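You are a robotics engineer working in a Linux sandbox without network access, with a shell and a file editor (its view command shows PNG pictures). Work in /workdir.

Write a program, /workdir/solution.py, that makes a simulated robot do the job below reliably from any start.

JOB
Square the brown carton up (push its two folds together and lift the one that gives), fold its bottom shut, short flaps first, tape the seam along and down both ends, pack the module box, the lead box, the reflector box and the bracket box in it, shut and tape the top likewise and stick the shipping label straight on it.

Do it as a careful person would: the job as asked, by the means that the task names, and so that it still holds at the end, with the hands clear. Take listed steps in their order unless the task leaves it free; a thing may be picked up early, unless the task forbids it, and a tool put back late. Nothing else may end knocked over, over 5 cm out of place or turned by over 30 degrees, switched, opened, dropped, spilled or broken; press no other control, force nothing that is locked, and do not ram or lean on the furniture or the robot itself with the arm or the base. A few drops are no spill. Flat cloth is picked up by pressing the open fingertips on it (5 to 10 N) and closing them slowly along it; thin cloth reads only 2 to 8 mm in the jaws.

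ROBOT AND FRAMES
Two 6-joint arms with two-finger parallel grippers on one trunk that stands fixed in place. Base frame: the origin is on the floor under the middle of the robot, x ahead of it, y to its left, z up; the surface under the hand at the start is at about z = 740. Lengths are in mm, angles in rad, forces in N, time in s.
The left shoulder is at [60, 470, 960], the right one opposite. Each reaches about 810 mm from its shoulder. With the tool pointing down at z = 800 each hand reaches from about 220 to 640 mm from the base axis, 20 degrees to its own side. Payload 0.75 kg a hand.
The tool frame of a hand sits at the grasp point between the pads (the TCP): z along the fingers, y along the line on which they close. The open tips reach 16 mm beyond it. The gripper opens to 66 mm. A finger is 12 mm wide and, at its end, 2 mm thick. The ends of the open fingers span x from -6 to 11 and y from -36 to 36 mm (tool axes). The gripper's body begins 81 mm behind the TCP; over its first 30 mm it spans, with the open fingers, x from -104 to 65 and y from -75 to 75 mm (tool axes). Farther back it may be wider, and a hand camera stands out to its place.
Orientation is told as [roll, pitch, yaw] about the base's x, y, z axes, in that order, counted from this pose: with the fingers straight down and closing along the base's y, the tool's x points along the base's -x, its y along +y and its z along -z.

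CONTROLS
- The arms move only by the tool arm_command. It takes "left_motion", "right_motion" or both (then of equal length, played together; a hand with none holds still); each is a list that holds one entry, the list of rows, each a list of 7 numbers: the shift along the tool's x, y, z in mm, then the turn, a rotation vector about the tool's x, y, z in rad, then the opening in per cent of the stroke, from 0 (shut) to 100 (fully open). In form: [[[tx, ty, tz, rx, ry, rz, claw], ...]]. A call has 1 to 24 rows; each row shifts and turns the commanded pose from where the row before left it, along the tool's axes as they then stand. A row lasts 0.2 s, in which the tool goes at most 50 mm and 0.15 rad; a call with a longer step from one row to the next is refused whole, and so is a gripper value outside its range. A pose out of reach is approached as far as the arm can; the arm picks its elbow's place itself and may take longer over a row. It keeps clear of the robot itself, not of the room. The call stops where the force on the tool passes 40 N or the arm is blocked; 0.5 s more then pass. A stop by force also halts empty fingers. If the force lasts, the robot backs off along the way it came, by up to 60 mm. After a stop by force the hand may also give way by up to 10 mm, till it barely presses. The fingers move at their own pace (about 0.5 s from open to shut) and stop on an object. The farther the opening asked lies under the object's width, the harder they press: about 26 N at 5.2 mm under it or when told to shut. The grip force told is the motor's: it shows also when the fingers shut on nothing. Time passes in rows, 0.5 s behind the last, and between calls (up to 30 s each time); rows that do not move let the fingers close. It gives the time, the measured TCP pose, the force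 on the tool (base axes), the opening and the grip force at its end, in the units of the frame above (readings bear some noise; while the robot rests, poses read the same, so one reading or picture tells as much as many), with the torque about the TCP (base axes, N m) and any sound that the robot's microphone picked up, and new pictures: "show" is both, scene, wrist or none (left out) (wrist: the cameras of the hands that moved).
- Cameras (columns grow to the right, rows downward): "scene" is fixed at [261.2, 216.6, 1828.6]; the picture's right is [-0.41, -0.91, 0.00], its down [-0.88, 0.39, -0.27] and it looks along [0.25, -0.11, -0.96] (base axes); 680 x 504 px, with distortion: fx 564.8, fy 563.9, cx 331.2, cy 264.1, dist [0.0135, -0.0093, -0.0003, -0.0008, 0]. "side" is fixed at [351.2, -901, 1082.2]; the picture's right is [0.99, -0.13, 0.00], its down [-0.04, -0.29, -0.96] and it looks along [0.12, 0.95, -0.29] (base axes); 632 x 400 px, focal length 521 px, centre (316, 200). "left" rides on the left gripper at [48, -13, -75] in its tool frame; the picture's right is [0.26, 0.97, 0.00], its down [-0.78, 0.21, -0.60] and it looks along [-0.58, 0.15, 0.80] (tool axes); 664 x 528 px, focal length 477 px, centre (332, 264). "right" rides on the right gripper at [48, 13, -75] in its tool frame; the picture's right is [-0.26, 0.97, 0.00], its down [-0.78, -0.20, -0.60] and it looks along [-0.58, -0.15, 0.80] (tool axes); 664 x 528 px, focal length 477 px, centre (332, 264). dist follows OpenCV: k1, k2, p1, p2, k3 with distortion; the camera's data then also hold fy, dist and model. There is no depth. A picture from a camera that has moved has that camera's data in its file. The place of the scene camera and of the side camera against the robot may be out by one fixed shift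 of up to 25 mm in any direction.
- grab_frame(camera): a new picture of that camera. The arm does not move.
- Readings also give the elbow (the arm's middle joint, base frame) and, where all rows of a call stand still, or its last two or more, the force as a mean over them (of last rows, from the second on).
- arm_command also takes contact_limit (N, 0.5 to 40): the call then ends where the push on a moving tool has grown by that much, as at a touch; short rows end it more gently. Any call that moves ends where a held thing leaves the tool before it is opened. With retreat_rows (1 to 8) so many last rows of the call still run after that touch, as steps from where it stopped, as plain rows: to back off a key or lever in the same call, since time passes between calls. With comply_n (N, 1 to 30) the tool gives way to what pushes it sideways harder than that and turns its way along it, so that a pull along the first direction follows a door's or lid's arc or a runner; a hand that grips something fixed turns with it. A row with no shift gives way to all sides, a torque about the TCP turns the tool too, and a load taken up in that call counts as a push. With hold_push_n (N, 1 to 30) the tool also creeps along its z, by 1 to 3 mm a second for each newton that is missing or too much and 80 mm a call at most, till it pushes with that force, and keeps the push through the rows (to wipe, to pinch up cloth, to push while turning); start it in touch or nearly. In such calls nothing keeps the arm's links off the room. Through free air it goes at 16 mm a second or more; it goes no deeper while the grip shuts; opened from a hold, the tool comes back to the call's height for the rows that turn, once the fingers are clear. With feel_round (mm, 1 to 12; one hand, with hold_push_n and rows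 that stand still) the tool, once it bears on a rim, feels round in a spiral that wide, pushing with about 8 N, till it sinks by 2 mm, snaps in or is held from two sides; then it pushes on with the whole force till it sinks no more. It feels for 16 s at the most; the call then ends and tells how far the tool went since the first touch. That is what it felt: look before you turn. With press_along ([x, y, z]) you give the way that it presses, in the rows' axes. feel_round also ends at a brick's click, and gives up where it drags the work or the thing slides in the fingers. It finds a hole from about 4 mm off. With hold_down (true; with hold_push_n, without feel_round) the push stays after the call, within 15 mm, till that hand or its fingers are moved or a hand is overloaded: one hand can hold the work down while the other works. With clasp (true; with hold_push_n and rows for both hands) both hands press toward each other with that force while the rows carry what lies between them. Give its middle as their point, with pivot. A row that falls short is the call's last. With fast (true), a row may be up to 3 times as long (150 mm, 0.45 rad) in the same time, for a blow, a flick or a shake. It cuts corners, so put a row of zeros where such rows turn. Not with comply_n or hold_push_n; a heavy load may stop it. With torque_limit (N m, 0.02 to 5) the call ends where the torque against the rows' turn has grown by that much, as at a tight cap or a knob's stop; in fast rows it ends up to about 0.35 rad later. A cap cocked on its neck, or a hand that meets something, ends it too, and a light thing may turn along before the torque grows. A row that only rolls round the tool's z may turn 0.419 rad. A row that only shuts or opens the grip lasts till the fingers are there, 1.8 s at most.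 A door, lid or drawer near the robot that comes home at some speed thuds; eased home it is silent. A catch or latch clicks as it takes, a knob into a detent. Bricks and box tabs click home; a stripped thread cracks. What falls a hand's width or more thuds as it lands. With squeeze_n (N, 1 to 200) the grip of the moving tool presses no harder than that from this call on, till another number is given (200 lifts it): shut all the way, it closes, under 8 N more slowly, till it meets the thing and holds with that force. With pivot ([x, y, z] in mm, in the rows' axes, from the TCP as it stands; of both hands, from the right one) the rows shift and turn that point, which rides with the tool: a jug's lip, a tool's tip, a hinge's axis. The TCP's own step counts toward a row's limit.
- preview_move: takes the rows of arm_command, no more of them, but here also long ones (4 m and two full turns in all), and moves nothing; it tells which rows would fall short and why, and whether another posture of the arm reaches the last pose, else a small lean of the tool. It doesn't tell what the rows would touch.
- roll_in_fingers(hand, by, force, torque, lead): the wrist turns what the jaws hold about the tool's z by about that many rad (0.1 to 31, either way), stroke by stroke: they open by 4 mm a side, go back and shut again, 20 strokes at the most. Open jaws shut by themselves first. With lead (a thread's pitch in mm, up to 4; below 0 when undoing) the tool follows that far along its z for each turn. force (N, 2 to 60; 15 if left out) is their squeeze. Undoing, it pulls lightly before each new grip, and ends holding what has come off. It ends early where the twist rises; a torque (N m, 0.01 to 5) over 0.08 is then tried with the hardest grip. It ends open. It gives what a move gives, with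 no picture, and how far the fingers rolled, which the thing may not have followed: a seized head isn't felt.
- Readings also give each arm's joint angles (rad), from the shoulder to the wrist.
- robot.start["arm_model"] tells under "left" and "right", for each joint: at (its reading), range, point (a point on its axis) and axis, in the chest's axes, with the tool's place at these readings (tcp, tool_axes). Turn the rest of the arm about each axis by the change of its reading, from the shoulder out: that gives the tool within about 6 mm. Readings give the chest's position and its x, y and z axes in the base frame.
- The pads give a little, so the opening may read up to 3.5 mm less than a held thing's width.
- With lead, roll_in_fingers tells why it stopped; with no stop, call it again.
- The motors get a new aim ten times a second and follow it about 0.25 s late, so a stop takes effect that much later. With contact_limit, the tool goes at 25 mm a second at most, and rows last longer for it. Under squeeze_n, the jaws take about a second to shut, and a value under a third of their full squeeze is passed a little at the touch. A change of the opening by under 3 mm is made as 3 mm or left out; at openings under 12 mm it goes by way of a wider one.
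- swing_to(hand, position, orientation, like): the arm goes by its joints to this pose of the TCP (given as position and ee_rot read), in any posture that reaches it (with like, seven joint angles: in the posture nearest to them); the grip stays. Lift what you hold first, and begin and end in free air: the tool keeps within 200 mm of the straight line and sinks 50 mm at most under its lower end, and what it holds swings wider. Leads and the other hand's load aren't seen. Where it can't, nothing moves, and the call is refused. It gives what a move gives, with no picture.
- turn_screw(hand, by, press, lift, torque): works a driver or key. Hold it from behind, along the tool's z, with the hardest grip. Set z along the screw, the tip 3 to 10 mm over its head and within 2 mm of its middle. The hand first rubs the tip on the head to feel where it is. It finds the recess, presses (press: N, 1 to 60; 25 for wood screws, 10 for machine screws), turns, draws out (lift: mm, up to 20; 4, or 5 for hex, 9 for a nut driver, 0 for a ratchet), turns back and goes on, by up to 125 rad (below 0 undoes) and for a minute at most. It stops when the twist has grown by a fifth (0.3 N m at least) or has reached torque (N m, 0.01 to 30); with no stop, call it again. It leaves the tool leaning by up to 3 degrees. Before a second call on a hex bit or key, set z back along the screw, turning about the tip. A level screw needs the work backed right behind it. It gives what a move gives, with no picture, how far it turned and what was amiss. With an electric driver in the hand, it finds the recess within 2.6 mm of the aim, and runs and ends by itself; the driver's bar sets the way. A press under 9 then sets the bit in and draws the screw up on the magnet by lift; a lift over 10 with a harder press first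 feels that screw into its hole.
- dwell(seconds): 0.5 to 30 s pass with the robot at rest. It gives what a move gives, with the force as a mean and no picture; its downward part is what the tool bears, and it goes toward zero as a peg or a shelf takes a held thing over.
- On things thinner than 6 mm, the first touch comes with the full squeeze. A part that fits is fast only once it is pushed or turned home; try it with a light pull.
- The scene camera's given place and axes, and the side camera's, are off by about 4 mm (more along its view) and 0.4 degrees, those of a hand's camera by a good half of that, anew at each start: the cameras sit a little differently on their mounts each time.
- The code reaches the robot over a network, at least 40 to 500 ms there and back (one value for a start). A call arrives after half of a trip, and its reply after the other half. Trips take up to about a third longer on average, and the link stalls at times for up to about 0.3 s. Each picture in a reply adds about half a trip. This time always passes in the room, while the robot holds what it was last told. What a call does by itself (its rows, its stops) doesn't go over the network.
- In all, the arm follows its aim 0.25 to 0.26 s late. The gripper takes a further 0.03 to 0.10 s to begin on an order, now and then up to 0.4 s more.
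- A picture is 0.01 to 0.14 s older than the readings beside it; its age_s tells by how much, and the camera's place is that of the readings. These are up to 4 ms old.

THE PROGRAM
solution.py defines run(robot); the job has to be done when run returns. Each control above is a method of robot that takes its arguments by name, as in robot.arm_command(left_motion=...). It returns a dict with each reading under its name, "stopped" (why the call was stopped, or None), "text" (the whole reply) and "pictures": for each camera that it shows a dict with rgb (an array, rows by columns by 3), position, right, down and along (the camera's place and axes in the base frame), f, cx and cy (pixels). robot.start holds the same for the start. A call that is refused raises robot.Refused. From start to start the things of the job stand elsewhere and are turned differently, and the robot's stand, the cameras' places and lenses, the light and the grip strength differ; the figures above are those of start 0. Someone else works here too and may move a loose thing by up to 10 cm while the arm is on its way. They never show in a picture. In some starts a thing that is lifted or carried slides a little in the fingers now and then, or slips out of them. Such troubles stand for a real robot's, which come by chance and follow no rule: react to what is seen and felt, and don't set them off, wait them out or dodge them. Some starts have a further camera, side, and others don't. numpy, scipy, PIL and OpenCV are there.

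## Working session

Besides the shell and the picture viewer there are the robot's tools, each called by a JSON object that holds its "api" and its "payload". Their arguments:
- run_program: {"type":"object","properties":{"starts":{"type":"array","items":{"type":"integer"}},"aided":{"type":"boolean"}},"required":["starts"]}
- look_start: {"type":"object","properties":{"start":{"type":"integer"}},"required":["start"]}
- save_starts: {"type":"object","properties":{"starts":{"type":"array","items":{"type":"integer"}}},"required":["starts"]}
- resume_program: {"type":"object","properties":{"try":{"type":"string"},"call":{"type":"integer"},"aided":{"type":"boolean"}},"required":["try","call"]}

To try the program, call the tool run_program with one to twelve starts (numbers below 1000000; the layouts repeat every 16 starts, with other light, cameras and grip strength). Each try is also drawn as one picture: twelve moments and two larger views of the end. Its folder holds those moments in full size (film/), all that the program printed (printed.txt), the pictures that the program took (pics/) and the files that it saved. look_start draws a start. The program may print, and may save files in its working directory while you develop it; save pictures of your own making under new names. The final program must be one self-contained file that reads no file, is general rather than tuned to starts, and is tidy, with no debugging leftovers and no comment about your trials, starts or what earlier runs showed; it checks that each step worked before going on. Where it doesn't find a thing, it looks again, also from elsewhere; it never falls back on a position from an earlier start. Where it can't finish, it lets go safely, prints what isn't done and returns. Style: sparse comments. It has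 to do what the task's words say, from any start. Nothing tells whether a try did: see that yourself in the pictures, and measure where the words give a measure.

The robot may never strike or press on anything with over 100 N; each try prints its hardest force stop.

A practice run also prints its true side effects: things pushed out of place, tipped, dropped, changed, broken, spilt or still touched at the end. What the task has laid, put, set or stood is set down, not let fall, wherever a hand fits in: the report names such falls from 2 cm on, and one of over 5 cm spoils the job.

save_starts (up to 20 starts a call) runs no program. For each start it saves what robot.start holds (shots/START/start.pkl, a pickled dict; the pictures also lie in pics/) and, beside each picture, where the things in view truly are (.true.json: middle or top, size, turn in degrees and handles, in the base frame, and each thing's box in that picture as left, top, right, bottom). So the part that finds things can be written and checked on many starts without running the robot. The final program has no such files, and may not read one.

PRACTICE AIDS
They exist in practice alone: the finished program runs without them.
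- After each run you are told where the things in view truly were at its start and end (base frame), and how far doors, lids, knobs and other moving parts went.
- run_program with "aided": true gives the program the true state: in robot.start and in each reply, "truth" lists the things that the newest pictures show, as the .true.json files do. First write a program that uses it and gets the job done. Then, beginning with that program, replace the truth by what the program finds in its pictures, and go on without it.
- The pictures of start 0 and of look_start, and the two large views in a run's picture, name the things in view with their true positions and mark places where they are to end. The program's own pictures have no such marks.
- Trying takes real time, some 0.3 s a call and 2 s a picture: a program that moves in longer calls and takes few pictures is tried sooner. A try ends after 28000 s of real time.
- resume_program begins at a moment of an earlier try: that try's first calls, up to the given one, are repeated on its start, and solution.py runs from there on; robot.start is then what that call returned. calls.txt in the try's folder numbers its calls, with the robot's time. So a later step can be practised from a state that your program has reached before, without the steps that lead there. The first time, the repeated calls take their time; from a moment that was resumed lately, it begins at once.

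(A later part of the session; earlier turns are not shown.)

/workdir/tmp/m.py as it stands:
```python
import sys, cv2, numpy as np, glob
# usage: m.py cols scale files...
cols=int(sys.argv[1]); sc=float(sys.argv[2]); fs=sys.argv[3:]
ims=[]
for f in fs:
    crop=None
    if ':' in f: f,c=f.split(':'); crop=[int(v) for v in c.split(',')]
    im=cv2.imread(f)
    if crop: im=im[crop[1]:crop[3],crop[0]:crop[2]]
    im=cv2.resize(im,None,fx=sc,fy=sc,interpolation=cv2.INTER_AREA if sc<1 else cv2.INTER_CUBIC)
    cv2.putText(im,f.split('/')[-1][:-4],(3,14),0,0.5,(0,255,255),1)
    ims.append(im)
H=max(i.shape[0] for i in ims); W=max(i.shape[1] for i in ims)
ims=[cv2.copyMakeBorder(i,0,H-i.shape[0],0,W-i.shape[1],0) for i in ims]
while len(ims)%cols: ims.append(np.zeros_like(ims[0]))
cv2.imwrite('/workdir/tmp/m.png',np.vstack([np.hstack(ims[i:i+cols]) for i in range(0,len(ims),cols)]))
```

```bash
cd /workdir; cat src/f_square.py
```

```text
# ---------------------------------------------------------------- squaring up

PIN_Y = -15.0


def lower_finger(azimuth, tilt, up, opening):
    """Axes and lower fingertip of a leaning hand that has one finger above the other."""
    return tool_axes(lean(azimuth, tilt), up * EZ), vec(3, -up * max(opening / 2 + 1.3, 2.25), 16)


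def held_at(frame, point, finger):
    return frame @ tip_at(point, *finger)


def tip_of(arm, frame, finger):
    return apply(inv(frame) @ arm.place(), finger[1])


def feel_table(rig, frame, spots):
    """The heights at which fingertips read when they rest on the table; spots: {arm: (x, y, finger)}."""
    for z, step in ((8, 12), (-3, 3)):
        rig.play({arm: line(arm.goal(), held_at(frame, (x, y, z), finger), step) for arm, (x, y, finger) in spots.items()})
    rig.play({arm: [arm.goal()] * 2 for arm in spots},
             loads={arm: [[(4 * EZ, spot[2][1])]] * 2 for arm, spot in spots.items()})
    heights = [tip_of(arm, frame, spot[2])[2] for arm, spot in spots.items()]
    check(np.abs(heights).max() < 6.5, "a fingertip has not come down on the table")
    return heights


def right_fold(angle):
    return vec(0, -LENGTH / 2 - WIDTH * np.cos(rad(angle)), WIDTH * np.sin(rad(angle)))


def under_fold(x, angle):
    """Where a fingertip bears on the lower wall, just inside the right fold."""
    slope = rad(max(angle, 42))
    return np.maximum(right_fold(angle) + (x, 13 * np.cos(slope), -13 * np.sin(slope)), (-np.inf, -np.inf, 0))


def plan_fold_grip(job, arm, frames):
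    y = LENGTH / 2 if arm.side > 0 else right_fold(job.carton.angle)[1]
    options = []
    for x in (-30, -60, 0, 30, -90):
        for tilt in (14, 5, 24):
            for up in (1, -1):
                finger = lower_finger(-90 * arm.side, tilt, up, 0)
                spots = [(frames[0], 14, 70), (frames[0], 14, 0), (frames[1], 10, 0), (frames[1], 10, 70)]
                poses = [held_at(F, (x, y + arm.side * out, z), finger) for F, out, z in spots]
                options.append((abs(x + 30) / 60 + abs(tilt - 14) / 30, poses[:2] + line(*poses[1:3]) + poses[3:], (x, y, finger)))
    return choose(arm, options, SHUT_HAND, job.solids(), 12)


def plan_pin(job, F):
    options = []
    for azimuth in (0, -10):
        for up in (1, -1):
            steep, flat = (lower_finger(azimuth, tilt, up, 0) for tilt in (30, 47))
            poses = [held_at(F, (x, PIN_Y, z), finger) for x, z, finger in
                     ((-138, 50, steep), (-138, 0, steep), (-123, 4, flat), (-140, 20, flat))]
            options.append((-azimuth / 10 - up / 4, poses, (steep, flat)))
    return choose(job.rig.left, options, SHUT_HAND, job.solids(), 10)


def plan_lift(job, F):
    options = []
    for x in (-105, -85):
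        for azimuth in (90, 75, 60):
            for tilt in (42, 36):
                for up in (1, -1):
                    finger = lower_finger(azimuth, tilt, up, STROKE)
                    spots = [(x, -268, 70), (x, -268, 0)] + [under_fold(x, a) for a in (2, 20, 45, 70, 90, 112)]
                    cost = (x + 105) / 30 + (90 - azimuth) / 40 + (42 - tilt) / 12 - up / 10
                    options.append((cost, [held_at(F, spot, finger) for spot in spots], (x, finger)))
    return choose(job.rig.right, options, OPEN_HAND, job.solids(), 12)


def plan_stand(job, lying):
    """The left hand's way from the pinch on the upper flap till the carton stands on its top flaps."""
    F = lying.place
    standing = lying.but(place=F @ planar(-40, -40, -np.pi / 2, 0), lying=False)
    first, last = (carton.frame() @ pose((0, 0, RIM_X + z)) for carton, z in ((lying, 0), (standing, 2)))
    way = [shifted(blend(first, last, t), (20 * np.sin(np.pi * t) ** 0.5 + 45 * np.sin(np.pi * t)) * EZ)
           for t in np.linspace(0, 1, 13)[2:-1]] + [last]
    rim = apply(lying.flap(0, 0), (0, 0, FLAP - 20))
    options = []
    for azimuth in (-30, -20, -40, -10):
        for shift in (20, 50, -10):
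            for up in (1, -1):
                pinch = pose(rim + shift * F[:3, 1], F[:3, :3] @ tool_axes(lean(azimuth, 90), up * EZ))
                pitched = nudged(pinch, np.r_[0, 0, 0, F[:3, 1] * rad(12)])
                poses = [pitched @ pose((0, 0, -50)), pitched] + [T @ inv(first) @ pinch for T in way]
                poses.append(poses[-1] @ pose((0, 0, -50)))
                options.append((abs(azimuth + 30) / 40 + abs(shift - 20) / 60, poses, poses))
    return standing, *choose(job.rig.left, options, OPEN_HAND, job.solids() + [TOP])


def plan_flat_place(job):
    """Where the flat carton has to lie for both hands to open it and stand it up."""
    here = job.carton.place
    rim = inv(here) @ job.carton.bulk().T
    points = apply(rim, block(*[(-half, half) for half in job.carton.bulk().size / 2], 18))
    least = min(8.0, room([here], points, job.solids()) - 2)
    options = [(0.0, here)] if 455 < here[0, 3] < 482 and abs(heading(here)) < rad(4) else []
    for x in (468, 456, 478):
        for y in here[1, 3] + np.arange(-90, 91, 15):
            for yaw in (0, 6, -6):
                F = planar(x, y, rad(yaw))
                spare = room([F], points, job.solids())
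                if spare > least and room(line(here, F, 15, 0.05), points, job.solids()) > least:
                    cost = abs(x - 468) / 30 + abs(y - 60) / 100 + abs(yaw) / 8 + 2 * max(0, 1 - spare / 35) ** 2
                    options.append((cost + 0.1, F))
    for _, F in sorted(options, key=lambda option: option[0])[:25]:
        try:
            plan_pin(job, F), plan_lift(job, F), plan_stand(job, job.carton.but(place=F, angle=46))
            return F, F is not here and [plan_fold_grip(job, arm, (here, F)) for arm in job.rig.arms]
        except Failed:
            continue
    raise Failed("there is no room to open the carton")


def slide_flat(job):
    """Takes the flat carton between the fingertips by its two folds and slides it to where it is opened."""
    rig = job.rig
    here = job.carton.place
    target, plans = plan_flat_place(job)
    if not plans:
        return
    grips = {arm: grip for arm, (grip, _) in zip(rig.arms, plans)}
    for arm, (_, posture) in zip(rig.arms, plans):
        job.go(arm, posture, 0)
    job.glance()
    heights = feel_table(rig, here, {arm: (x, y + 14 * arm.side, finger) for arm, (x, y, finger) in grips.items()})

    def both(F, out, up):
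        return {arm: held_at(F, (x, y + arm.side * out, z + up), finger)
                for (arm, (x, y, finger)), z in zip(grips.items(), heights)}

    def go(F, out, up, step):
        rig.play({arm: line(arm.goal(), T, step) for arm, T in both(F, out, up).items()})

    go(here, 14, 1, 3)
    go(here, -2, 1, 3)
    job.carton.place = target
    rig.play({arm: [both(F, -2, 1)[arm] for F in line(here, target, 6, 0.025)] for arm in rig.arms})
    go(target, 10, 1, 4)
    go(target, 10, 70, 15)


def pin_flap(rig, F, finger, table):
    """Presses the left fingertips on the strip of the lower flap that stands out under the upper one."""
    arm = rig.left
    for x in (-123.5, -122, -125, -120.5):
        rig.move(arm, held_at(F, (-138, PIN_Y, table + 8), finger), held_at(F, (-135, PIN_Y, table + 6), finger), step=4)
        rig.settle(arm, within=0.8)
        rig.move(arm, held_at(F, (x - 1.5, PIN_Y, table + 5.5), finger), step=2)
        rig.move(arm, held_at(F, (x, PIN_Y, table + 2), finger), step=1.5)
        arm.load = [(14 * EZ, finger[1])]
        rig.play({arm: [arm.goal()] * 2})
        if 1.3 < tip_of(arm, F, finger)[2] - table < 5.2:
            return x
        arm.load = []
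        rig.move(arm, shifted(arm.goal(), 12 * EZ), step=4)
    raise Failed("the fingertips do not get onto the lower flap")


def lift_fold(job):
    """Holds the lower wall down, lifts the right fold and pushes it toward the left one till the creases give."""
    rig = job.rig
    left, right = rig.arms
    seen = job.sight_carton(job.overlook(left, apply(job.carton.place, (-60, -50, 0))), [job.carton])
    check(seen and apart(seen.place, job.carton.place)[0] < 25, "the flat carton is not where it was slid")
    job.carton, F = seen, seen.place
    (steep, flat), pin_posture = plan_pin(job, F)
    (x, finger), lift_posture = plan_lift(job, F)
    job.go(left, pin_posture, 0)
    job.go(right, lift_posture, STROKE)
    job.glance()
    pin_table, table = feel_table(rig, F, {left: (-138, PIN_Y, steep), right: (x, -268, finger)})
    pinned = pin_flap(rig, F, steep, pin_table)

    def lift(*angles):
        rig.play({right: [held_at(F, under_fold(x, a) + table * EZ, finger) for a in angles]})

    def leave(angles):
        if len(angles):
            lift(*angles)
        rig.move(right, shifted(right.goal(), F[:3, :3] @ (0, -45, 0)), shifted(right.goal(), F[:3, :3] @ (0, -60, 90)), step=15)

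    def unpin():
        left.load = []
        rig.move(left, shifted(left.goal(), 8 * EZ), step=4)
        rig.move(left, *(shifted(left.goal(), F[:3, :3] @ d) for d in ((-15, 0, 6), (-28, 0, 30), (-28, 0, 120))), step=12)

    rig.move(right, held_at(F, (x, -266, table + 0.5), finger), held_at(F, under_fold(x, 2) + table * EZ, finger), step=2)
    lift(*range(3, 13))
    left.load = [(11 * EZ, steep[1])]
    rig.move(left, held_at(F, (pinned + 1, PIN_Y, pin_table + 2), flat), step=2, turn=0.03)
    lift(*range(13, 25))
    seen = job.sight_carton(rig.look(right), [job.carton.but(angle=22.0)], ("angle",), wide=False)
    if not (seen and seen.angle > 17 and np.all(np.abs(apply(inv(F), seen.place[:3, 3])) < (14, 8, 1))):
        lift(*range(22, 1, -2))
        rig.move(right, held_at(F, (x, -268, table + 2), finger), held_at(F, (x, -268, 70), finger), step=8)
        unpin()
        raise Failed("the fold has not given")
    job.carton.angle = 46.0
    lift(*range(26, 113, 3), *range(106, 62, -6))
    unpin()
    leave(range(60, 35, -5))


def open_flat(job):
    job.survey(job.carton, job.carton.but(angle=2.0), job.carton.but(angle=40.0), free=("angle",))
    if job.carton.angle < 35:
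        if job.carton.angle < 4:
            job.survey(job.carton.but(angle=2.0))
        slide_flat(job)
        lift_fold(job)
        job.survey(free=("angle",))
        check(job.carton.angle > 35, "the carton has fallen flat again")


def stand_up(job):
    """Pinches the upper flap and stands the carton on its top flaps."""
    rig, arm = job.rig, job.rig.left
    if job.carton.lying:
        standing, poses, posture = plan_stand(job, job.carton)
        expected = [standing.but(angle=57.0), job.carton]
        job.go(arm, posture, STROKE)
        job.glance()
        rig.move(arm, poses[1], step=15)
        try:
            check(rig.grip(arm, 0) < 12, "the fingers have not met the flap")
            rig.move(arm, *poses[2:-1], step=15, turn=0.08)
            job.carton = expected[0]
        finally:
            rig.grip(arm, 50)
            rig.move(arm, arm.goal() @ pose((0, 0, -50)))
            job.survey(*expected, free=("angle",))
    check(not job.carton.lying, "the carton does not stand")


def diagonal_of(angle):
    """The azimuth of the diagonal through the folds, against the seam."""
    return azimuth_of(Carton(None, angle=angle).corner(0))


def squeeze(job, far):
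    """Takes the standing carton's two folds between open fingers and pushes them together to this angle."""
    rig, carton = job.rig, job.carton
    middle, first = carton.place[:2, 3], carton.angle
    diagonal = (np.degrees(heading(carton.place)) + diagonal_of(first)) % 180
    goal = vec(max(400.0, job.edge + 100), middle[1])

    def state(angle, t):
        yaw = diagonal + t * (103 - diagonal) - diagonal_of(angle)
        return carton.but(place=planar(*(middle + t * (goal - middle)), rad(yaw)), angle=angle)

    def hand(arm, angle, t, out, opening, tilt, roll):
        now, half = state(angle, t), rad(angle / 2)
        inward = 180 + angle / 2
        depth = opening / 2 / np.tan(half) - CARD_THICK / np.sin(half) - 2.5 - out
        point = now.corner(0) + depth * lean(inward, 90) + 160 * EZ
        return now.place @ pose(R=rot_z(np.pi * (arm.side < 0))) @ tip_at(point, stance(inward, tilt, roll))

    def snug(angle):
        """Fingers set wide would wedge a sharp fold shut."""
        return np.clip(4 * round(6 * np.tan(rad(angle / 2))), 16, 40)

    closing = [(first, 0, out, snug(first)) for out in (28, 21, 14, 8, 4, 4, 4, 4, 0)]
    pushing = [(angle, t, 0, snug(angle)) for t, angle in np.linspace((0, first), (1, far), 22)[1:]]
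    easing = [(angle, 1, 0, 40) for angle in (far, *np.arange(far, 80, -4))] + [(82, 1, 20, 40), (82, 1, 45, 40)]
    holds = {}
    for arm in rig.arms:
        keys = [(first, 0, 36, snug(first))] + pushing[::4] + easing[-1:]
        options = [(abs(tilt - 65) / 20 + (roll == 0) / 4, [hand(arm, *key, tilt, roll) for key in keys], (tilt, roll))
                   for tilt in (65, 55) for roll in (180, 0)]
        holds[arm], posture = choose(arm, options, OPEN_HAND, job.solids())
        job.go(arm, posture, 44)
    job.glance()
    job.carton = state(90.0, 1)
    steps = closing + pushing + easing
    openings = [44] * 5 + [step[3] for step in steps[5:]]
    rig.play({arm: [hand(arm, *step, *holds[arm]) for step in steps] for arm in rig.arms}, dict.fromkeys(rig.arms, openings))


def make_square(job):
    """Over-bends the creases, further each time, till the carton stays square."""
    far = 125.0
    job.survey(job.carton, job.carton.but(angle=60.0), free=("angle",))
    for _ in range(4):
        if job.carton.angle > 88:
            break
        squeeze(job, far)
        job.survey(free=("angle",))
        far = min(134.0, far + 90.5 - job.carton.angle)
    check(abs(job.carton.angle - 90) < 6, "the carton does not stay square")
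```

```bash
cd /workdir; cat src/g_flaps.py; cat tmp/dry.py tmp/dbg.py; nproc; free -g
```

```text
# ---------------------------------------------------------------- flaps, and turning the carton

SHORT, LONG = (1, 3), (0, 2)
HAND_BUT_TIPS = np.vstack([BODY, finger_points(0, 25)])


def sides_for(rig, carton, pair):
    """Gives each arm the one of two opposite sides that lies toward it."""
    return dict(zip(rig.arms, sorted(pair, key=lambda k: -carton.wall(k)[1, 3])))


def choose_pair(job, options, points, solids, enough=20.0):
    """Chooses for both arms from options(arm), so that the hands also keep clear of each other."""
    for first in (job.rig.right, job.rig.left):
        second = job.rig.other(first)
        try:
            (poses, tag), posture = choose(first, [(c, P, (P, tag)) for c, P, tag in options(first)], points, solids, enough)
            moving = [hand_solids(T, 0) for T in poses]
            return {first: (tag, posture), second: choose(second, options(second), points, solids, enough, moving)}
        except Failed:
            continue
    raise Failed("the two hands find no way to get there together")


def on_flap(carton, k, fold, grasp, out=0.0):
    """Shut fingertips on the outer face of a flap. grasp: the hand's turn from square on, its tilt, its closing line."""
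    turn, tilt, across = grasp
    wall, flap = carton.wall(k), carton.flap(k, fold)
    tilt = np.interp(fold, [-60, -10, 90, 140], [84, tilt, tilt, 12 + abs(turn) / 5])
    R = wall[:3, :3] @ tool_axes(lean(turn, tilt), across)
    return touch(apply(flap, (-CARD_THICK / 2, 0, np.interp(fold, [90, 140], [56, 51]))), -flap[:3, 0], R, out)


def fold_reached(carton, k, arm):
    x, _, z = apply(inv(carton.flap(k, 0)) @ arm.place(), TIP)
    return np.degrees(np.arctan2(x, z)) + 4


def plan_flaps(job, carton, pair, far):
    sides = sides_for(job.rig, carton, pair)
    first = min(carton.long if pair == LONG else carton.short, 0.0) - 4
    beside = carton.but(level=carton.level - 10).panels(20, LONG) * (pair == SHORT)

    def options(arm):
        found = []
        for turn in (0, 25, -25, 50, -50):
            for tilt in (32, 45):
                for across in (EX, -EX, EY, -EY):
                    grasp = (turn, tilt, across)
                    poses = [on_flap(carton, sides[arm], first, grasp, 25)]
                    poses += [on_flap(carton, sides[arm], fold, grasp) for fold in np.linspace(first, far, 7)]
                    found.append((abs(turn) / 50 + (pair == LONG) * (abs(across[0]) + (45 - tilt) / 40), poses, grasp))
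        return found

    return sides, first, choose_pair(job, options, HAND_BUT_TIPS, job.solids() + beside + carton.panels()[::2], 14)


def fold_flaps(job, pair, far, seconds):
    """Pushes two opposite flaps in to `far` degrees at once and holds them there, so that the creases set."""
    rig, carton = job.rig, job.carton
    sides, first, plans = plan_flaps(job, carton, pair, far)
    for arm, (_, posture) in plans.items():
        job.go(arm, posture, 0)
    job.glance()

    def push(steps, forces):
        rig.play({arm: [on_flap(carton, k, fold, plans[arm][0], out) for fold, out, _ in steps] for arm, k in sides.items()},
                 loads={arm: [[(-carton.flap(k, fold)[:3, 0] * forces[arm] * share, TIP)] for fold, _, share in steps]
                        for arm, k in sides.items()})

    forces = dict.fromkeys(rig.arms, 6.0 if pair == LONG else 4.0)
    push([(first, out, 0) for out in (18, 12, 6, 2)], forces)
    for begin, end in zip((first, 36, 70), (36, 70, far)):
        push([(fold, 0, np.interp(fold, [first + 4, first + 30], [0, 1])) for fold in np.linspace(begin, end, 3 + int((end - begin) / 5))], forces)
        more = dict(forces)
        for _ in range(5):
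            behind = [arm for arm, k in sides.items() if fold_reached(carton, k, arm) < end - (4 if end == far else 12)]
            if not behind:
                break
            more.update({arm: more[arm] + 3 for arm in behind})
            push([(end, 0, 1)] * 2, more)
    reached = min(fold_reached(carton, k, arm) for arm, k in sides.items())
    rig.wait(seconds)
    rest = 88.0 if pair == SHORT else 52.0
    push([(fold, 0, 0) for fold in np.arange(far - 3, rest - 30, -6)] + [(rest - 30, 15, 0), (rest - 30, 35, 0)], forces)
    check(reached > far - 14, "the flaps do not go down")
    job.carton = carton.but(angle=90.0, **{"short" if pair == SHORT else "long": rest})


def fold_short_flaps(job):
    job.survey()
    arrange(job, lambda carton: plan_flaps(job, carton, SHORT, 138.0) and 0, (-55, -70, -42, 70, -90))
    fold_flaps(job, SHORT, 138.0, 180)


def fold_long_flaps(job):
    job.survey(wanted=["tape gun"])
    arrange(job, lambda carton: taping_cost(job, carton), (-28, -36, -20, -44))
    fold_flaps(job, LONG, 91.0, 120)


def spread_flaps(job):
    """Bends the long top flaps outward, to let a hand in."""
    rig = job.rig
    job.survey(free=("long",))
    carton = job.carton
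    sides = sides_for(rig, carton, LONG)

    def hand(arm, fold, out, up, grasp):
        flap = carton.flap(sides[arm], fold)
        R = carton.wall(sides[arm])[:3, :3] @ tool_axes(lean(*grasp), -EY)
        return shifted(touch(apply(flap, (CARD_THICK / 2, 0, 60)), flap[:3, 0], R, out), up * EZ)

    first = min(carton.long, 0.0)
    steps = [(first, 17, up) for up in (50, 36, 24, 12, 0)] + [(first, out, 0) for out in (13, 9)]
    steps += [(fold, np.interp(fold, [-30, 0], [0, 7]), 0) for fold in np.linspace(first - 4, -96, 22)]
    steps += [(-96, 0, 0)] * 40 + [(fold, 3, 0) for fold in range(-90, -41, 8)] + [(-40, 8, up) for up in (10, 30, 50)]
    plans = choose_pair(job, lambda arm: [(abs(turn) / 60 + tilt / 30, [hand(arm, *step, (turn, tilt)) for step in steps[:30:4]], (turn, tilt))
                                          for turn in (0, 50, -50) for tilt in (10, 16, 22)], SHUT_HAND, job.solids(), 12)
    for arm, (_, posture) in plans.items():
        job.go(arm, posture, 0)
    job.glance()
    job.carton = carton.but(long=-50.0)
    rig.play({arm: [hand(arm, *step, plans[arm][0]) for step in steps] for arm in rig.arms},
             loads={arm: [[(carton.flap(k, fold)[:3, 0] * np.interp(n, [7, 11, 68, 69], [0, 5, 5, 0]), TIP)]
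                          for n, (fold, _, _) in enumerate(steps)] for arm, k in sides.items()})
    job.survey(free=("long",))
    check(job.carton.long < -38, "the top flaps do not stay spread")


def sweep_room(job, places):
    """The least room that the carton's walls have at these places."""
    corners = [job.carton.corner(k) for k in range(5)]
    rim = np.vstack([np.linspace(a, b, 12) for a, b in zip(corners, corners[1:])])
    return room(places, np.vstack([rim + z * EZ for z in (10, 70)]), job.solids()) - CARD_THICK


def plan_swivel(job, target):
    """Both hands' postures and ways to take the carton between the fingertips and turn and shift it.
    Spread flaps are pinched instead of the walls beneath them."""
    carton, here = job.carton, job.carton.place
    turn = wrap(heading(target) - heading(here), np.pi)
    turn += np.pi * (turn < -rad(75))
    steps = [(0, out) for out in (35, 27, 19, 12, 7, 3, 0, -2, -4, -5, -5, -5)]
    steps += [(t, -5) for t in np.linspace(0, 1, 6 + int(abs(turn) * 9 + apart(here, target)[0] / 12))]
    steps += [(1, out) for out in (-5, -5, -5, 0, 5, 15, 25, 35)]
    keys = steps[:1] + [(t, 0) for t in np.linspace(0, 1, 5)] + steps[-1:]
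    placed = {t: carton.but(place=planar(*blend(here, target, t)[:2, 3], heading(here) + t * turn)) for t, _ in keys + steps}
    check(sweep_room(job, [placed[t].place for t, _ in steps[11:-7]]) > 0, "there is no room to turn the carton")

    def plan(pair):
        pinched = pair == LONG and carton.long < -20
        frames = {arm: {t: placed[t].flap(k, carton.long) if pinched else placed[t].wall(k) for t in placed}
                  for arm, k in sides_for(job.rig, placed[0.5], pair).items()}

        def hand(arm, t, out, first, last, tilt, roll):
            F, swerve = frames[arm][t], first + t * (last - first)
            if pinched:
                return F @ tip_at((0, 0, FLAP - 17 + out), rot_x(rad(swerve)) @ stance(90, 0, roll))
            return touch(apply(F, (-CARD_THICK / 2, 0, carton.level - 30)), -F[:3, 0], F[:3, :3] @ stance(swerve, tilt, roll), out)

        grasps = [(a, b, tilt, roll) for a in (-40, -20, 0, 20, 40) for b in (-40, -20, 0, 20, 40)
                  for tilt in (58, 42)[:2 - pinched] for roll in (0, 180)]
        plans = choose_pair(job, lambda arm: [((abs(g[0]) + abs(g[1]) + abs(58 - g[2])) / 90, [hand(arm, *key, *g) for key in keys], g)
                                              for g in grasps], OPEN_HAND if pinched else SHUT_HAND, job.solids() + [TOP])
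        openings = [34 * pinched * (not 8 <= k < len(steps) - 8) for k in range(1, len(steps))]
        return 0, (openings, {arm: (posture, [hand(arm, *step, *grasp) for step in steps[1:]])
                              for arm, (grasp, posture) in plans.items()})

    return cheapest(plan, [(abs(placed[0.5].wall(pair[0])[0, 0]), pair) for pair in (LONG, SHORT)])


def swivel(job, target):
    openings, plans = plan_swivel(job, target)
    for arm, (posture, _) in plans.items():
        job.go(arm, posture, openings[0])
    job.glance()
    job.carton = job.carton.but(place=target)
    job.rig.play({arm: way for arm, (_, way) in plans.items()}, dict.fromkeys(plans, openings))


def arrange(job, cost_of, azimuths, best_y=-10):
    """Turns and shifts the carton till cost_of finds the next step easy enough. The best azimuth comes first."""
    def plan(place):
        cost = cost_of(job.carton.but(place=place))
        plan_swivel(job, place)
        return cost, place

    for limit in (1.5, 2.5, 4):
        try:
            if job.carton.place[0, 3] > job.edge + 62 and cost_of(job.carton) < limit:
                return
        except Failed:
            pass
        candidates = []
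        for k, azimuth in enumerate(azimuths):
            for x in np.arange(max(345, job.edge + 85), 441, 18):
                for y in range(-130, 111, 24):
                    place = planar(x, y, rad(azimuth))
                    spare = sweep_room(job, [place])
                    if spare > 8:
                        candidates.append((0.35 * k + abs(x - 395) / 50 + abs(y - best_y) / 90 + max(0.0, 1 - spare / 50) ** 2, place))
        swivel(job, cheapest(plan, candidates, 120))
        job.survey()
    cost_of(job.carton)


def plan_flip(job, carton):
    """Both hands' ways to clasp the carton by its long walls, lift it, turn it end over end and set it down."""
    place = carton.facing_away().place
    rising = [(z, 0, np.interp(z, [RIM_X, 215], [20, 0])) for z in np.linspace(RIM_X, 215, 12)]
    heights = [*np.linspace(215, 70, 16), *np.arange(66, UPRIGHT - HEIGHT / 2 - 2, -4)]
    sinking = [(z, np.pi, np.interp(z, [100, 200], [-36, 0])) for z in heights]
    steps = ([(*rising[0], out) for out in (30, 22, 14, 8, 3, 0, -2, -4)]
             + [(*step, -4) for step in rising + [(215, a, 0) for a in np.linspace(0, np.pi, 32)] + sinking]
             + [(*sinking[-1], out) for out in (-4, 0, 6, 16, 30)])
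    check(place[0, 3] < job.board[0, 3] - 140, "the carton stands too near the board")

    def hand(arm, sense, roll, z, turn, tilt, out):
        R = stance(-90 * arm.side, 90 - tilt, roll)
        return place @ pose(z * EZ, rot_y(sense * turn)) @ touch(arm.side * (WIDTH / 2 + CARD_THICK) * EY, arm.side * EY, R, out)

    def plan(sense):
        rated = {arm: rate(arm, [(0, [hand(arm, sense, roll, *step) for step in steps[::5] + steps[-1:]], roll) for roll in (0, 180)],
                           OPEN_HAND, job.solids() + [TOP]) for arm in job.rig.arms}
        cost = sum(cost for cost, _, _ in rated.values()) / 3
        return cost, (cost, {arm: (posture, [hand(arm, sense, roll, *step) for step in steps],
                                   [[(place[:3, 1] * arm.side * 6 * (out < -3), TIP)] for *_, out in steps])
                             for arm, (_, roll, posture) in rated.items()})

    return cheapest(plan, [(0, 1), (0, -1)])


def turn_over(job):
    """Either way up the carton has the same outline; the tape tells which side is on top."""
    job.survey()
    if seam_taped(job) > 0.5:
        arrange(job, lambda carton: plan_flip(job, carton)[0], (-10, 5, -22), 35)
        _, plans = plan_flip(job, job.carton)
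        for arm, (posture, _, _) in plans.items():
            job.go(arm, posture, 56)
        job.glance()
        job.rig.play({arm: plan[1] for arm, plan in plans.items()}, loads={arm: plan[2] for arm, plan in plans.items()})
        job.survey()
        check(seam_taped(job) < 0.5, "the carton is not turned over")
    job.carton = Carton(job.carton.place, UPRIGHT)
# kinematic dry run with perfect perception: python3 tmp/dry.py layouts...
import sys
exec(open('/workdir/tmp/lib.py').read())
TR = pickle.load(open('/workdir/tmp/layouts.pkl', 'rb'))
class Fake:
    class Refused(Exception): pass
    def __init__(s, n): s.start = pickle.load(open(f'/workdir/shots/{n}/start.pkl', 'rb')); s.t = 0; s.calls = 0
    def reply(s, **k):
        r = dict(time=s.t, stopped=None, text='heard: snap', pictures={}, truth=[])
        for a in RIG.arms:
            T = a.forward(a.aim); r[a.name + '_position'] = T[:3, 3]; r[a.name + '_ee_rot'] = Rotation.from_matrix(T[:3, :3] @ DOWN).as_euler('xyz'); r[a.name + '_joint angles'] = np.insert(a.aim, 2, 0)
            w = 0
            for name, P in list(JOB.places.items()):
                if name == 'tape gun' and np.linalg.norm(apply(P, (-39, -18, 0)) - T[:3, 3]) < 15: w = 22
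                if name in BOXES and distances([Solid(P, JOB.sizes[name])], T[:3, 3])[0] < 8 and s.open[a.name]: w = np.abs(T[:3, 1] @ P[:3, :3]) @ JOB.sizes[name]
            if a in JOB.held: w = a.width
            r[a.name + '_gripper_width'] = max(a.claw * .66, w); r[a.name + '_contact_force'] = r[a.name + '_ft_torque'] = [0, 0, 0]
            s.open[a.name] = r[a.name + '_gripper_width'] > 10
        s.calls += 1
        return r
    open = dict(left=True, right=True)
    arm_command = swing_to = dwell = grab_frame = reply
def fake_survey(job, *expected, free=(), wanted=()):
    job.park()
    c = job.carton
    if c.lying and c.angle > 30: c.angle = 45.0
    if 'drawn' in vars(job): job.places[job.drawn[0]] = job.drawn[1]; del job.drawn
Job.survey = fake_survey; Job.glance = lambda job: None
Job.sight = lambda *a: True
Job.sight_carton = lambda job, view, expected, *a, **k: expected[0]
Rig.look = lambda *a: None
tape_on = lambda *a: np.ones(3)
def seam_taped(job):
    job.n_seam = getattr(job, 'n_seam', 0) + 1
    return 0.0 if job.n_seam == 3 else 1.0
sight_label = lambda job, T: T
Job.look_in_hand = lambda *a: None
_draw = draw_near
def draw_near(job, name):
    B = job.places[name]; job.drawn = (name, shifted(B, -75 * unit((B[:3, 3] - job.rig.left.shoulder) * (1, 1, 0)))); print('   (draw near)', name); _draw(job, name)
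def dry(n, verbose=False):
    global RIG, JOB
    robot = Fake(n % 16); RIG = Rig(robot); JOB = job = Job(RIG); L = TR[n]
    job.edge, job.board, job.carton = L['edge'], planar(*L['board']), Carton(planar(*L['carton']), angle=2.0, lying=True)
    job.places = {k: v.copy() for k, v in L['places'].items()}; job.feeder = job.places['label']
    for a in RIG.arms: RIG.swing(a, parked(a))
    out = []
    for k, step in list(enumerate(FLAT_STEPS))[2:]:
        t = time.process_time(); c = robot.calls
        try: step[0](job, *step[1:])
        except Failed as e:
            print(n, 'FAILED', k, step[0].__name__, step[1:], e, [f'{f.name}:{f.lineno}' for f in traceback.extract_tb(e.__traceback__)][1:], _told(job.carton)); return job
        if verbose: print(' ', k, step[0].__name__, f'{time.process_time() - t:.1f}s {robot.calls - c} calls', _told(job.carton))
    stand_back(job)
    print(n, 'ok', robot.calls, 'calls', _told(job.carton), {k[:3]: v[:2, 3].round() for k, v in job.packed.items()})
    return job
if __name__ == '__main__':
    ns = [int(a) for a in sys.argv[1:]] or range(16)
    for n in ns: dry(n, len(ns) == 1); sys.stdout.flush()
import sys; _a=sys.argv; __name__='x'
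exec(open('/workdir/tmp/dry.py').read())
_rate=rate; LOG=[]
def rate(arm, options, points, solids, enough=20.0, moving=()):
    try: return _rate(arm, options, points, solids, enough, moving)
    except Failed:
        LOG.append((arm, options, points, solids, moving)); raise
def explain(arm, options, points, solids, moving):
    rows=[]
    for cost,poses,tag in options:
        d=[room(poses,points,[s]) for s in solids]; k=int(np.argmin(d))
        mv=min([room([T], points, there) for T, there in zip(poses, moving)],default=999)
        sp=posture_for(arm, poses[:1]+through(poses,20,.15), arm.aim)[0]
        pl=room(poses,OPEN_HAND,[PLATE]); pi=int(np.argmin([room([T],points,[solids[k]]) for T in poses]))
        rows.append((min(d[k],mv,pl,sp*100+6),f'cost {cost:.2f} solid {k}/{len(solids)} at {solids[k].T[:3,3].round()} pose {pi} d {d[k]:.0f} plate {pl:.0f} moving {mv:.0f} spare {sp:.2f}'))
    print(arm.name,len(options),'options')
    for r in sorted(rows,key=lambda r:-r[0])[:4]: print('   ',r[1])
job=dry(int(_a[1]))
for l in LOG[-int(_a[2]) if len(_a)>2 else -2:]: explain(*l)
if len(_a)>3:
    for arm,options,*_ in LOG[-int(_a[2]):]:
        for c,poses,tag in options[:int(_a[3])]:
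            for q in arm.postures(poses[0]):
                rows=[]
                for T in poses:
                    q=arm.solve(T,q)
                    if q is None: rows.append(None); break
                    rows.append(np.degrees(q).round().astype(int).tolist())
                print(arm.name,tag if np.isscalar(tag) else '',rows[::max(1,len(rows)//5)]+rows[-1:])
2
               total        used        free      shared  buff/cache   available
Mem:               3           0           3           0           0           3
Swap:              0           0           0
```

```bash
cd /workdir; ls runs/081_start2/pics/ | tail -40 | tr '\n' ' '; cat runs/081_start2/printed.txt | cut -c1-220; R=runs/081_start2/pics; python3 tmp/m.py 2 0.8 $(ls $R/*_right.png | tail -3) $R/315_left.png
```

```text
288_right.json 288_right.png 290_scene.json 290_scene.png 292_scene.json 292_scene.png 294_scene.json 294_scene.png 295_right.json 295_right.png 302_scene.json 302_scene.png 304_scene.json 304_scene.png 307_scene.json 307_scene.png 310_scene.json 310_scene.png 311_left.json 311_left.png 312_right.json 312_right.png 315_left.json 315_left.png 316_right.json 316_right.png 317_scene.json 317_scene.png   raise 22 [241] twist 2.5 pry 0.2 grip moved [-2.2 -6.   1.2] down [ 73. -50. -46.] q [   7.   54.   52.   61.   91. -141.]
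  raise 27 [243] twist 2.4 pry 0.4 grip moved [-0.9 -6.8  2. ] down [ 85. -46. -24.] q [   2.   58.   48.   74.   94. -134.]
  raise 33 [245] twist 2.3 pry -0.2 grip moved [-0.5 -6.4  3.1] down [ 95. -32.   3.] q [  -3.   56.   44.   91.   95. -117.]
[ 17.  34.  87. -57. -48.  79.][ 20.  31.  93. -53. -48.  74.][ 22.  27.  94. -53. -45.  71.][ 24.  22.  95. -54. -42.  66.][ 26.  18.  96. -56. -38.  62.][ 29.  15.  98. -54. -35.  57.][ 32.  14. 102. -47. -35.  48.][ 3
  swingTrue [253] twist 15.6 pry 0.7 grip moved [ 9.4 -1.9  6.6] down [ 90.   1. -44.] q [  1.  38.  56.  29.  45. -34.]
   #253 swing_to REFUSED it found no way there; nothing moved
  swingFalse [254] twist 17.3 pry 0.6 grip moved [ 9.7 -1.4  6.4] down [ 91.   1. -41.] q [  1.  38.  56.  29.  45. -34.]
   #255 swing_to REFUSED it found no way there; nothing moved
  swingFalse [256] twist 18.0 pry 0.6 grip moved [4.3 0.1 8.6] down [86. 19. 47.] q [  4.  24.  64. -34.  -9.  51.]
  swingTrue [259] twist 18.5 pry 0.5 grip moved [ 8.  -3.   6.1] down [83. 49. 28.] q [ 17.  34.  87. -57. -48.  79.]
  ready [261] twist 18.5 pry 0.5 grip moved [ 8.  -3.   6.1] down [83. 49. 28.] q [ 17.  34.  87. -57. -48.  79.]
== ck_06_ready: call 261 t 726 cpu 1
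  shown [266] twist 18.0 pry -0.0 grip moved [ 5.8 -4.4  6.2] down [94. 17. 30.] q [ 23.  20.  90. -63. -38.  70.]
== ck_06_shown: call 266 t 730 cpu 1
```

View /workdir/tmp/m.png

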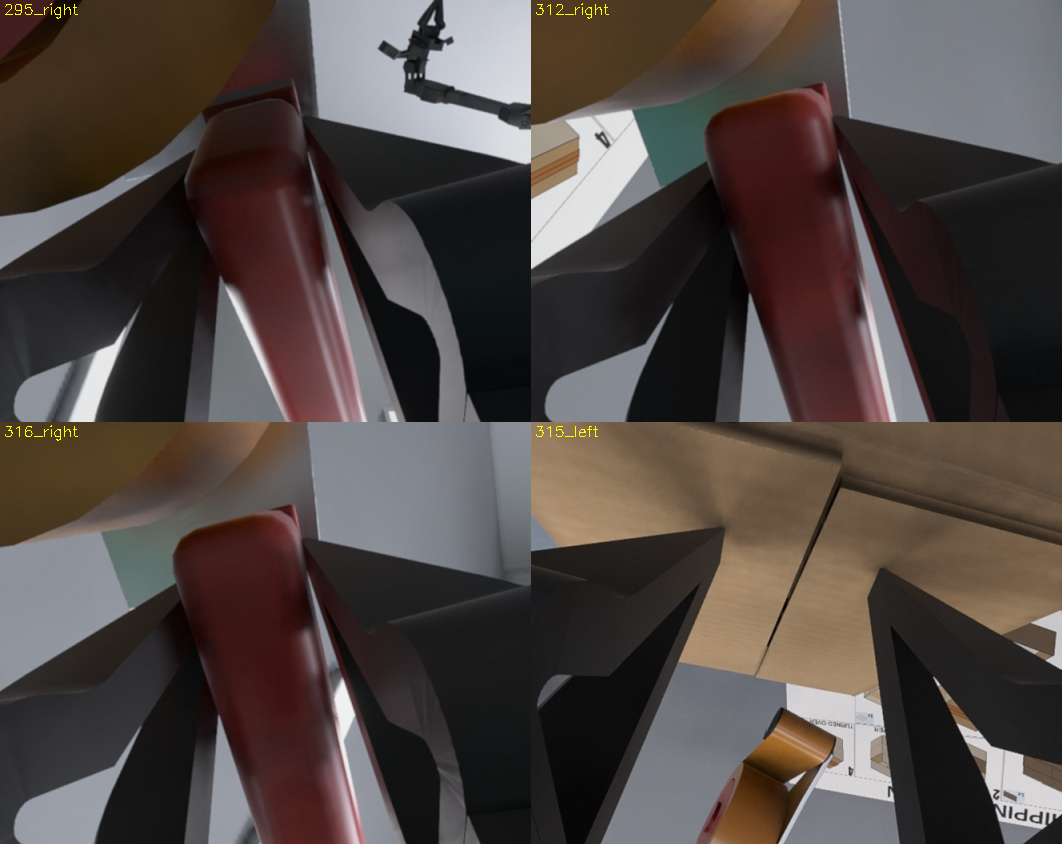

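```bash
cd /workdir; for s in 1 9 12; do echo "--- $s"; sed -n '/ck_06/,$p' runs/078_start$s/log.txt | cut -c1-190 | head -42; done; ls -l --time-style=full-iso runs/078_start*/ck_00* runs/078_start*/ck_06* runs/078_start*/log.txt | awk '{print $7, $9}'
```

```text
--- 1
== ck_06_fold_long_flaps: call 206 t 628 cpu 16
  survey [213] [391. -14.] az -30 177 th 90 short 88 long 54 | true [([354.0, -78.0, 866.0], -31.0, 90)]
  glance [218] | true [395. -13. 866.] az -30 axis [   0    0 -100] th 88 bb=53 fb=53 lb=88 rb=88
  glance [229] | true [395. -13. 866.] az -30 axis [   0    0 -100] th 88 bb=53 fb=53 lb=88 rb=88
   #231 swing_to REFUSED it found no way there; nothing moved
   #235 arm_command: heard: rip, rip
   #236 arm_command: heard: rip
   #237 arm_command: heard: rip, rip, rip
   #251 arm_command: heard: rip, rip, rip
   #252 arm_command: heard: rip, rip
   #253 arm_command: heard: snap
  survey [272] [392. -15.] az -30 177 th 90 short 88 long 79 | true [([354.0, -78.0, 866.0], -30.0, 90)]
tape seam: the tape does not run along the seam and down both ends
  survey [274] [392. -15.] az -30 177 th 90 short 88 long 79 | true [([354.0, -78.0, 866.0], -30.0, 90)]
  glance [278] | true [395. -13. 866.] az -30 axis [   0    0 -100] th 88 bb=90 fb=90 lb=90 rb=90
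  glance [289] | true [395. -13. 866.] az -30 axis [   0    0 -100] th 88 bb=90 fb=90 lb=90 rb=90
   #291 swing_to REFUSED it found no way there; nothing moved
   #296 arm_command: heard: rip
   #309 arm_command: heard: rip
   #310 arm_command: heard: snap, rip, rip, rip
   #311 arm_command: heard: rip, rip | stopped in row 19 (right hand): the arm was blocked; the commanded pose is now the measured one | STOPPED stopped in row 19 (right hand): the arm was b
tape seam: stopped in row 19 (right hand): the arm was blocked; the commanded pose is now the measured one
   #313 arm_command: heard: rip
  survey [317] [307.  48.] az -24 177 th 90 short 88 long 76 | true [310.  50. 866.] az -24 axis [   0    0 -100] th 88 bb=90 fb=90 lb=90 rb=90
tape seam: the other arm is in the left arm's way
GAVE UP Failed("the other arm is in the left arm's way") ['tape_seam:2090', 'lay_tape:2030', 'go:1183', 'travel:619', 'check:20']
== ck_failed: call 319 t 852 cpu 20
end [321] | true [310.  50. 866.] az -24 axis [   0    0 -100] th 88 bb=90 fb=90 lb=90 rb=90
--- 9
== ck_06_fold_long_flaps: call 223 t 663 cpu 19
  survey [230] [382. -14.] az -32 177 th 90 short 88 long 56 | true [([343.0, -77.0, 866.0], -32.0, 90)]
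  glance [234] | true [385. -12. 866.] az -32 axis [   0    0 -100] th 88 bb=53 fb=53 lb=88 rb=88
  glance [244] | true [385. -12. 866.] az -32 axis [   0    0 -100] th 88 bb=53 fb=53 lb=88 rb=88
   #248 swing_to REFUSED it found no way there; nothing moved
   #251 arm_command: heard: rip, rip
   #252 arm_command: heard: rip
   #253 arm_command: heard: rip, rip, rip
   #267 arm_command: heard: rip, rip, rip
   #268 arm_command: heard: rip, rip
   #269 arm_command: heard: snap
   #273 swing_to REFUSED it found no way there; nothing moved
  survey [288] [381. -14.] az -32 177 th 90 short 88 long 89 | true [([343.0, -77.0, 866.0], -31.0, 90)]
== ck_07_tape_seam: call 300 t 808 cpu 21
  survey [306] [381. -14.] az -32 177 th 90 short 88 long 90 | true [([343.0, -77.0, 866.0], -31.0, 90)]
  glance [315] | true [384. -12. 866.] az -31 axis [   0    0 -100] th 88 bb=90 fb=90 lb=90 rb=90
  survey [323] [404.  39.] az -10 177 th 90 short 88 long 90 | true [([391.0, -34.0, 866.0], -10.0, 90)]
  glance [333] | true [406.  42. 866.] az -10 axis [   0    0 -100] th 88 bb=90 fb=90 lb=90 rb=90
  survey [347] [407.  41.] az -10 177 th 90 short 88 long 90 | true [([398.0, -32.0, 792.0], 170.0, 90)]
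== ck_08_turn_over: call 348 t 896 cpu 23
  survey [349] [406.  41.] az -10 103 th 90 short 0 long 1 | true [([398.0, -32.0, 792.0], 170.0, 90)]
  glance [358] | true [410.  44. 792.] az -10 axis [  0   0 100] th 88 bb=90 fb=90
  survey [369] [403.  37.] az -10 103 th 90 short 0 long -57 | true [([395.0, -37.0, 792.0], 170.0, 90)]
== ck_09_spread_flaps: call 369 t 940 cpu 24
  survey [370] [403.  37.] az -10 103 th 90 short 0 long -57 | true [([395.0, -37.0, 792.0], 170.0, 90)]
pack: the module box was moved
  survey [379] [403.  36.] az -10 103 th 90 short 0 long -57 | true [([395.0, -37.0, 792.0], 170.0, 90)]
pack: the module box was moved
  survey [387] [403.  37.] az -10 103 th 90 short 0 long -57 | true [([395.0, -37.0, 792.0], 170.0, 90)]
pack: the module box was moved
GAVE UP Failed('the module box was moved') ['pack:2256', 'pick:2234', 'check:20']
== ck_failed: call 391 t 966 cpu 26
end [393] | true [407.  39. 792.] az -10 axis [  0   0 100] th 88 bb=90 bt=-57 fb=90 lb=90 rb=90
--- 12
== ck_06_fold_long_flaps: call 228 t 667 cpu 23
  survey [235] [399. -15.] az -38 177 th 90 short 88 long 58 | true [([346.0, -72.0, 866.0], -38.0, 90)]
  glance [239] | true [395. -13. 866.] az -38 axis [   0    0 -100] th 88 bb=53 fb=53 rb=88
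  glance [250] | true [396. -13. 866.] az -38 axis [   0    0 -100] th 88 bb=53 fb=53 lb=88 rb=88
   #253 swing_to REFUSED it found no way there; nothing moved
   #270 arm_command: heard: rip
   #271 arm_command: heard: snap
  survey [289] [403. -19.] az -38 177 th 90 short 88 long 58 | true [([355.0, -79.0, 866.0], -38.0, 90)] tape gun [ 569.2 -263.8  -20.8]
tape seam: the tape does not run along the seam and down both ends
  survey [291] [403. -19.] az -38 177 th 90 short 88 long 58 | true [([355.0, -79.0, 866.0], -38.0, 90)]
  glance [294] | true [400. -17. 866.] az -38 axis [   0    0 -100] th 92 bb=53 fb=53 rb=89
  glance [303] | true [400. -17. 866.] az -38 axis [   0    0 -100] th 92 bb=53 fb=53 lb=89 rb=89
   #306 swing_to REFUSED it found no way there; nothing moved
   #310 arm_command: heard: rip
   #311 arm_command: heard: rip, rip, rip
   #321 arm_command: heard: rip, rip, rip
   #323 arm_command: heard: snap
  survey [341] [405. -20.] az -37 177 th 90 short 88 long 80 | true [([355.0, -79.0, 866.0], -37.0, 90)] tape gun [ 583.4 -266.9  -21. ]
tape seam: the tape does not run along the seam and down both ends
  survey [352] [405. -20.] az -37 177 th 90 short 88 long 78 | true [([355.0, -79.0, 866.0], -37.0, 90)]
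  glance [355] | true [403. -18. 866.] az -38 axis [   0    0 -100] th 90 bb=90 fb=90 lb=90 rb=90
  glance [366] | true [403. -18. 866.] az -38 axis [   0    0 -100] th 90 bb=90 fb=90 lb=90 rb=90
   #369 swing_to REFUSED it found no way there; nothing moved
   #372 arm_command: heard: rip
   #373 arm_command: heard: rip
   #374 arm_command: heard: rip, rip, rip
   #384 arm_command: heard: rip, rip, rip
   #386 arm_command: heard: snap
  survey [404] [406. -21.] az -37 177 th 90 short 88 long 74 | true [([356.0, -80.0, 866.0], -37.0, 90)]
tape seam: the tape does not run along the seam and down both ends
GAVE UP Failed('the tape does not run along the seam and down both ends') ['tape_seam:2093', 'check:20']
== ck_failed: call 411 t 1024 cpu 28
end [413] | true [403. -19. 866.] az -37 axis [   0    0 -100] th 90 bb=90 fb=90 lb=90 rb=90
14:25:39.938084641 runs/078_start1/ck_00_calibrate.pkl
14:32:21.096410343 runs/078_start1/ck_06_fold_long_flaps.pkl
14:35:50.525343471 runs/078_start1/log.txt
14:25:37.194280823 runs/078_start12/ck_00_calibrate.pkl
14:32:49.315205692 runs/078_start12/ck_06_fold_long_flaps.pkl
14:37:52.381349297 runs/078_start12/log.txt
14:25:40.244657388 runs/078_start2/ck_00_calibrate.pkl
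14:32:54.110565058 runs/078_start2/ck_06_fold_long_flaps.pkl
14:34:55.701340850 runs/078_start2/log.txt
14:25:39.298623338 runs/078_start9/ck_00_calibrate.pkl
14:32:40.397238893 runs/078_start9/ck_06_fold_long_flaps.pkl
14:36:30.357345375 runs/078_start9/log.txt
```

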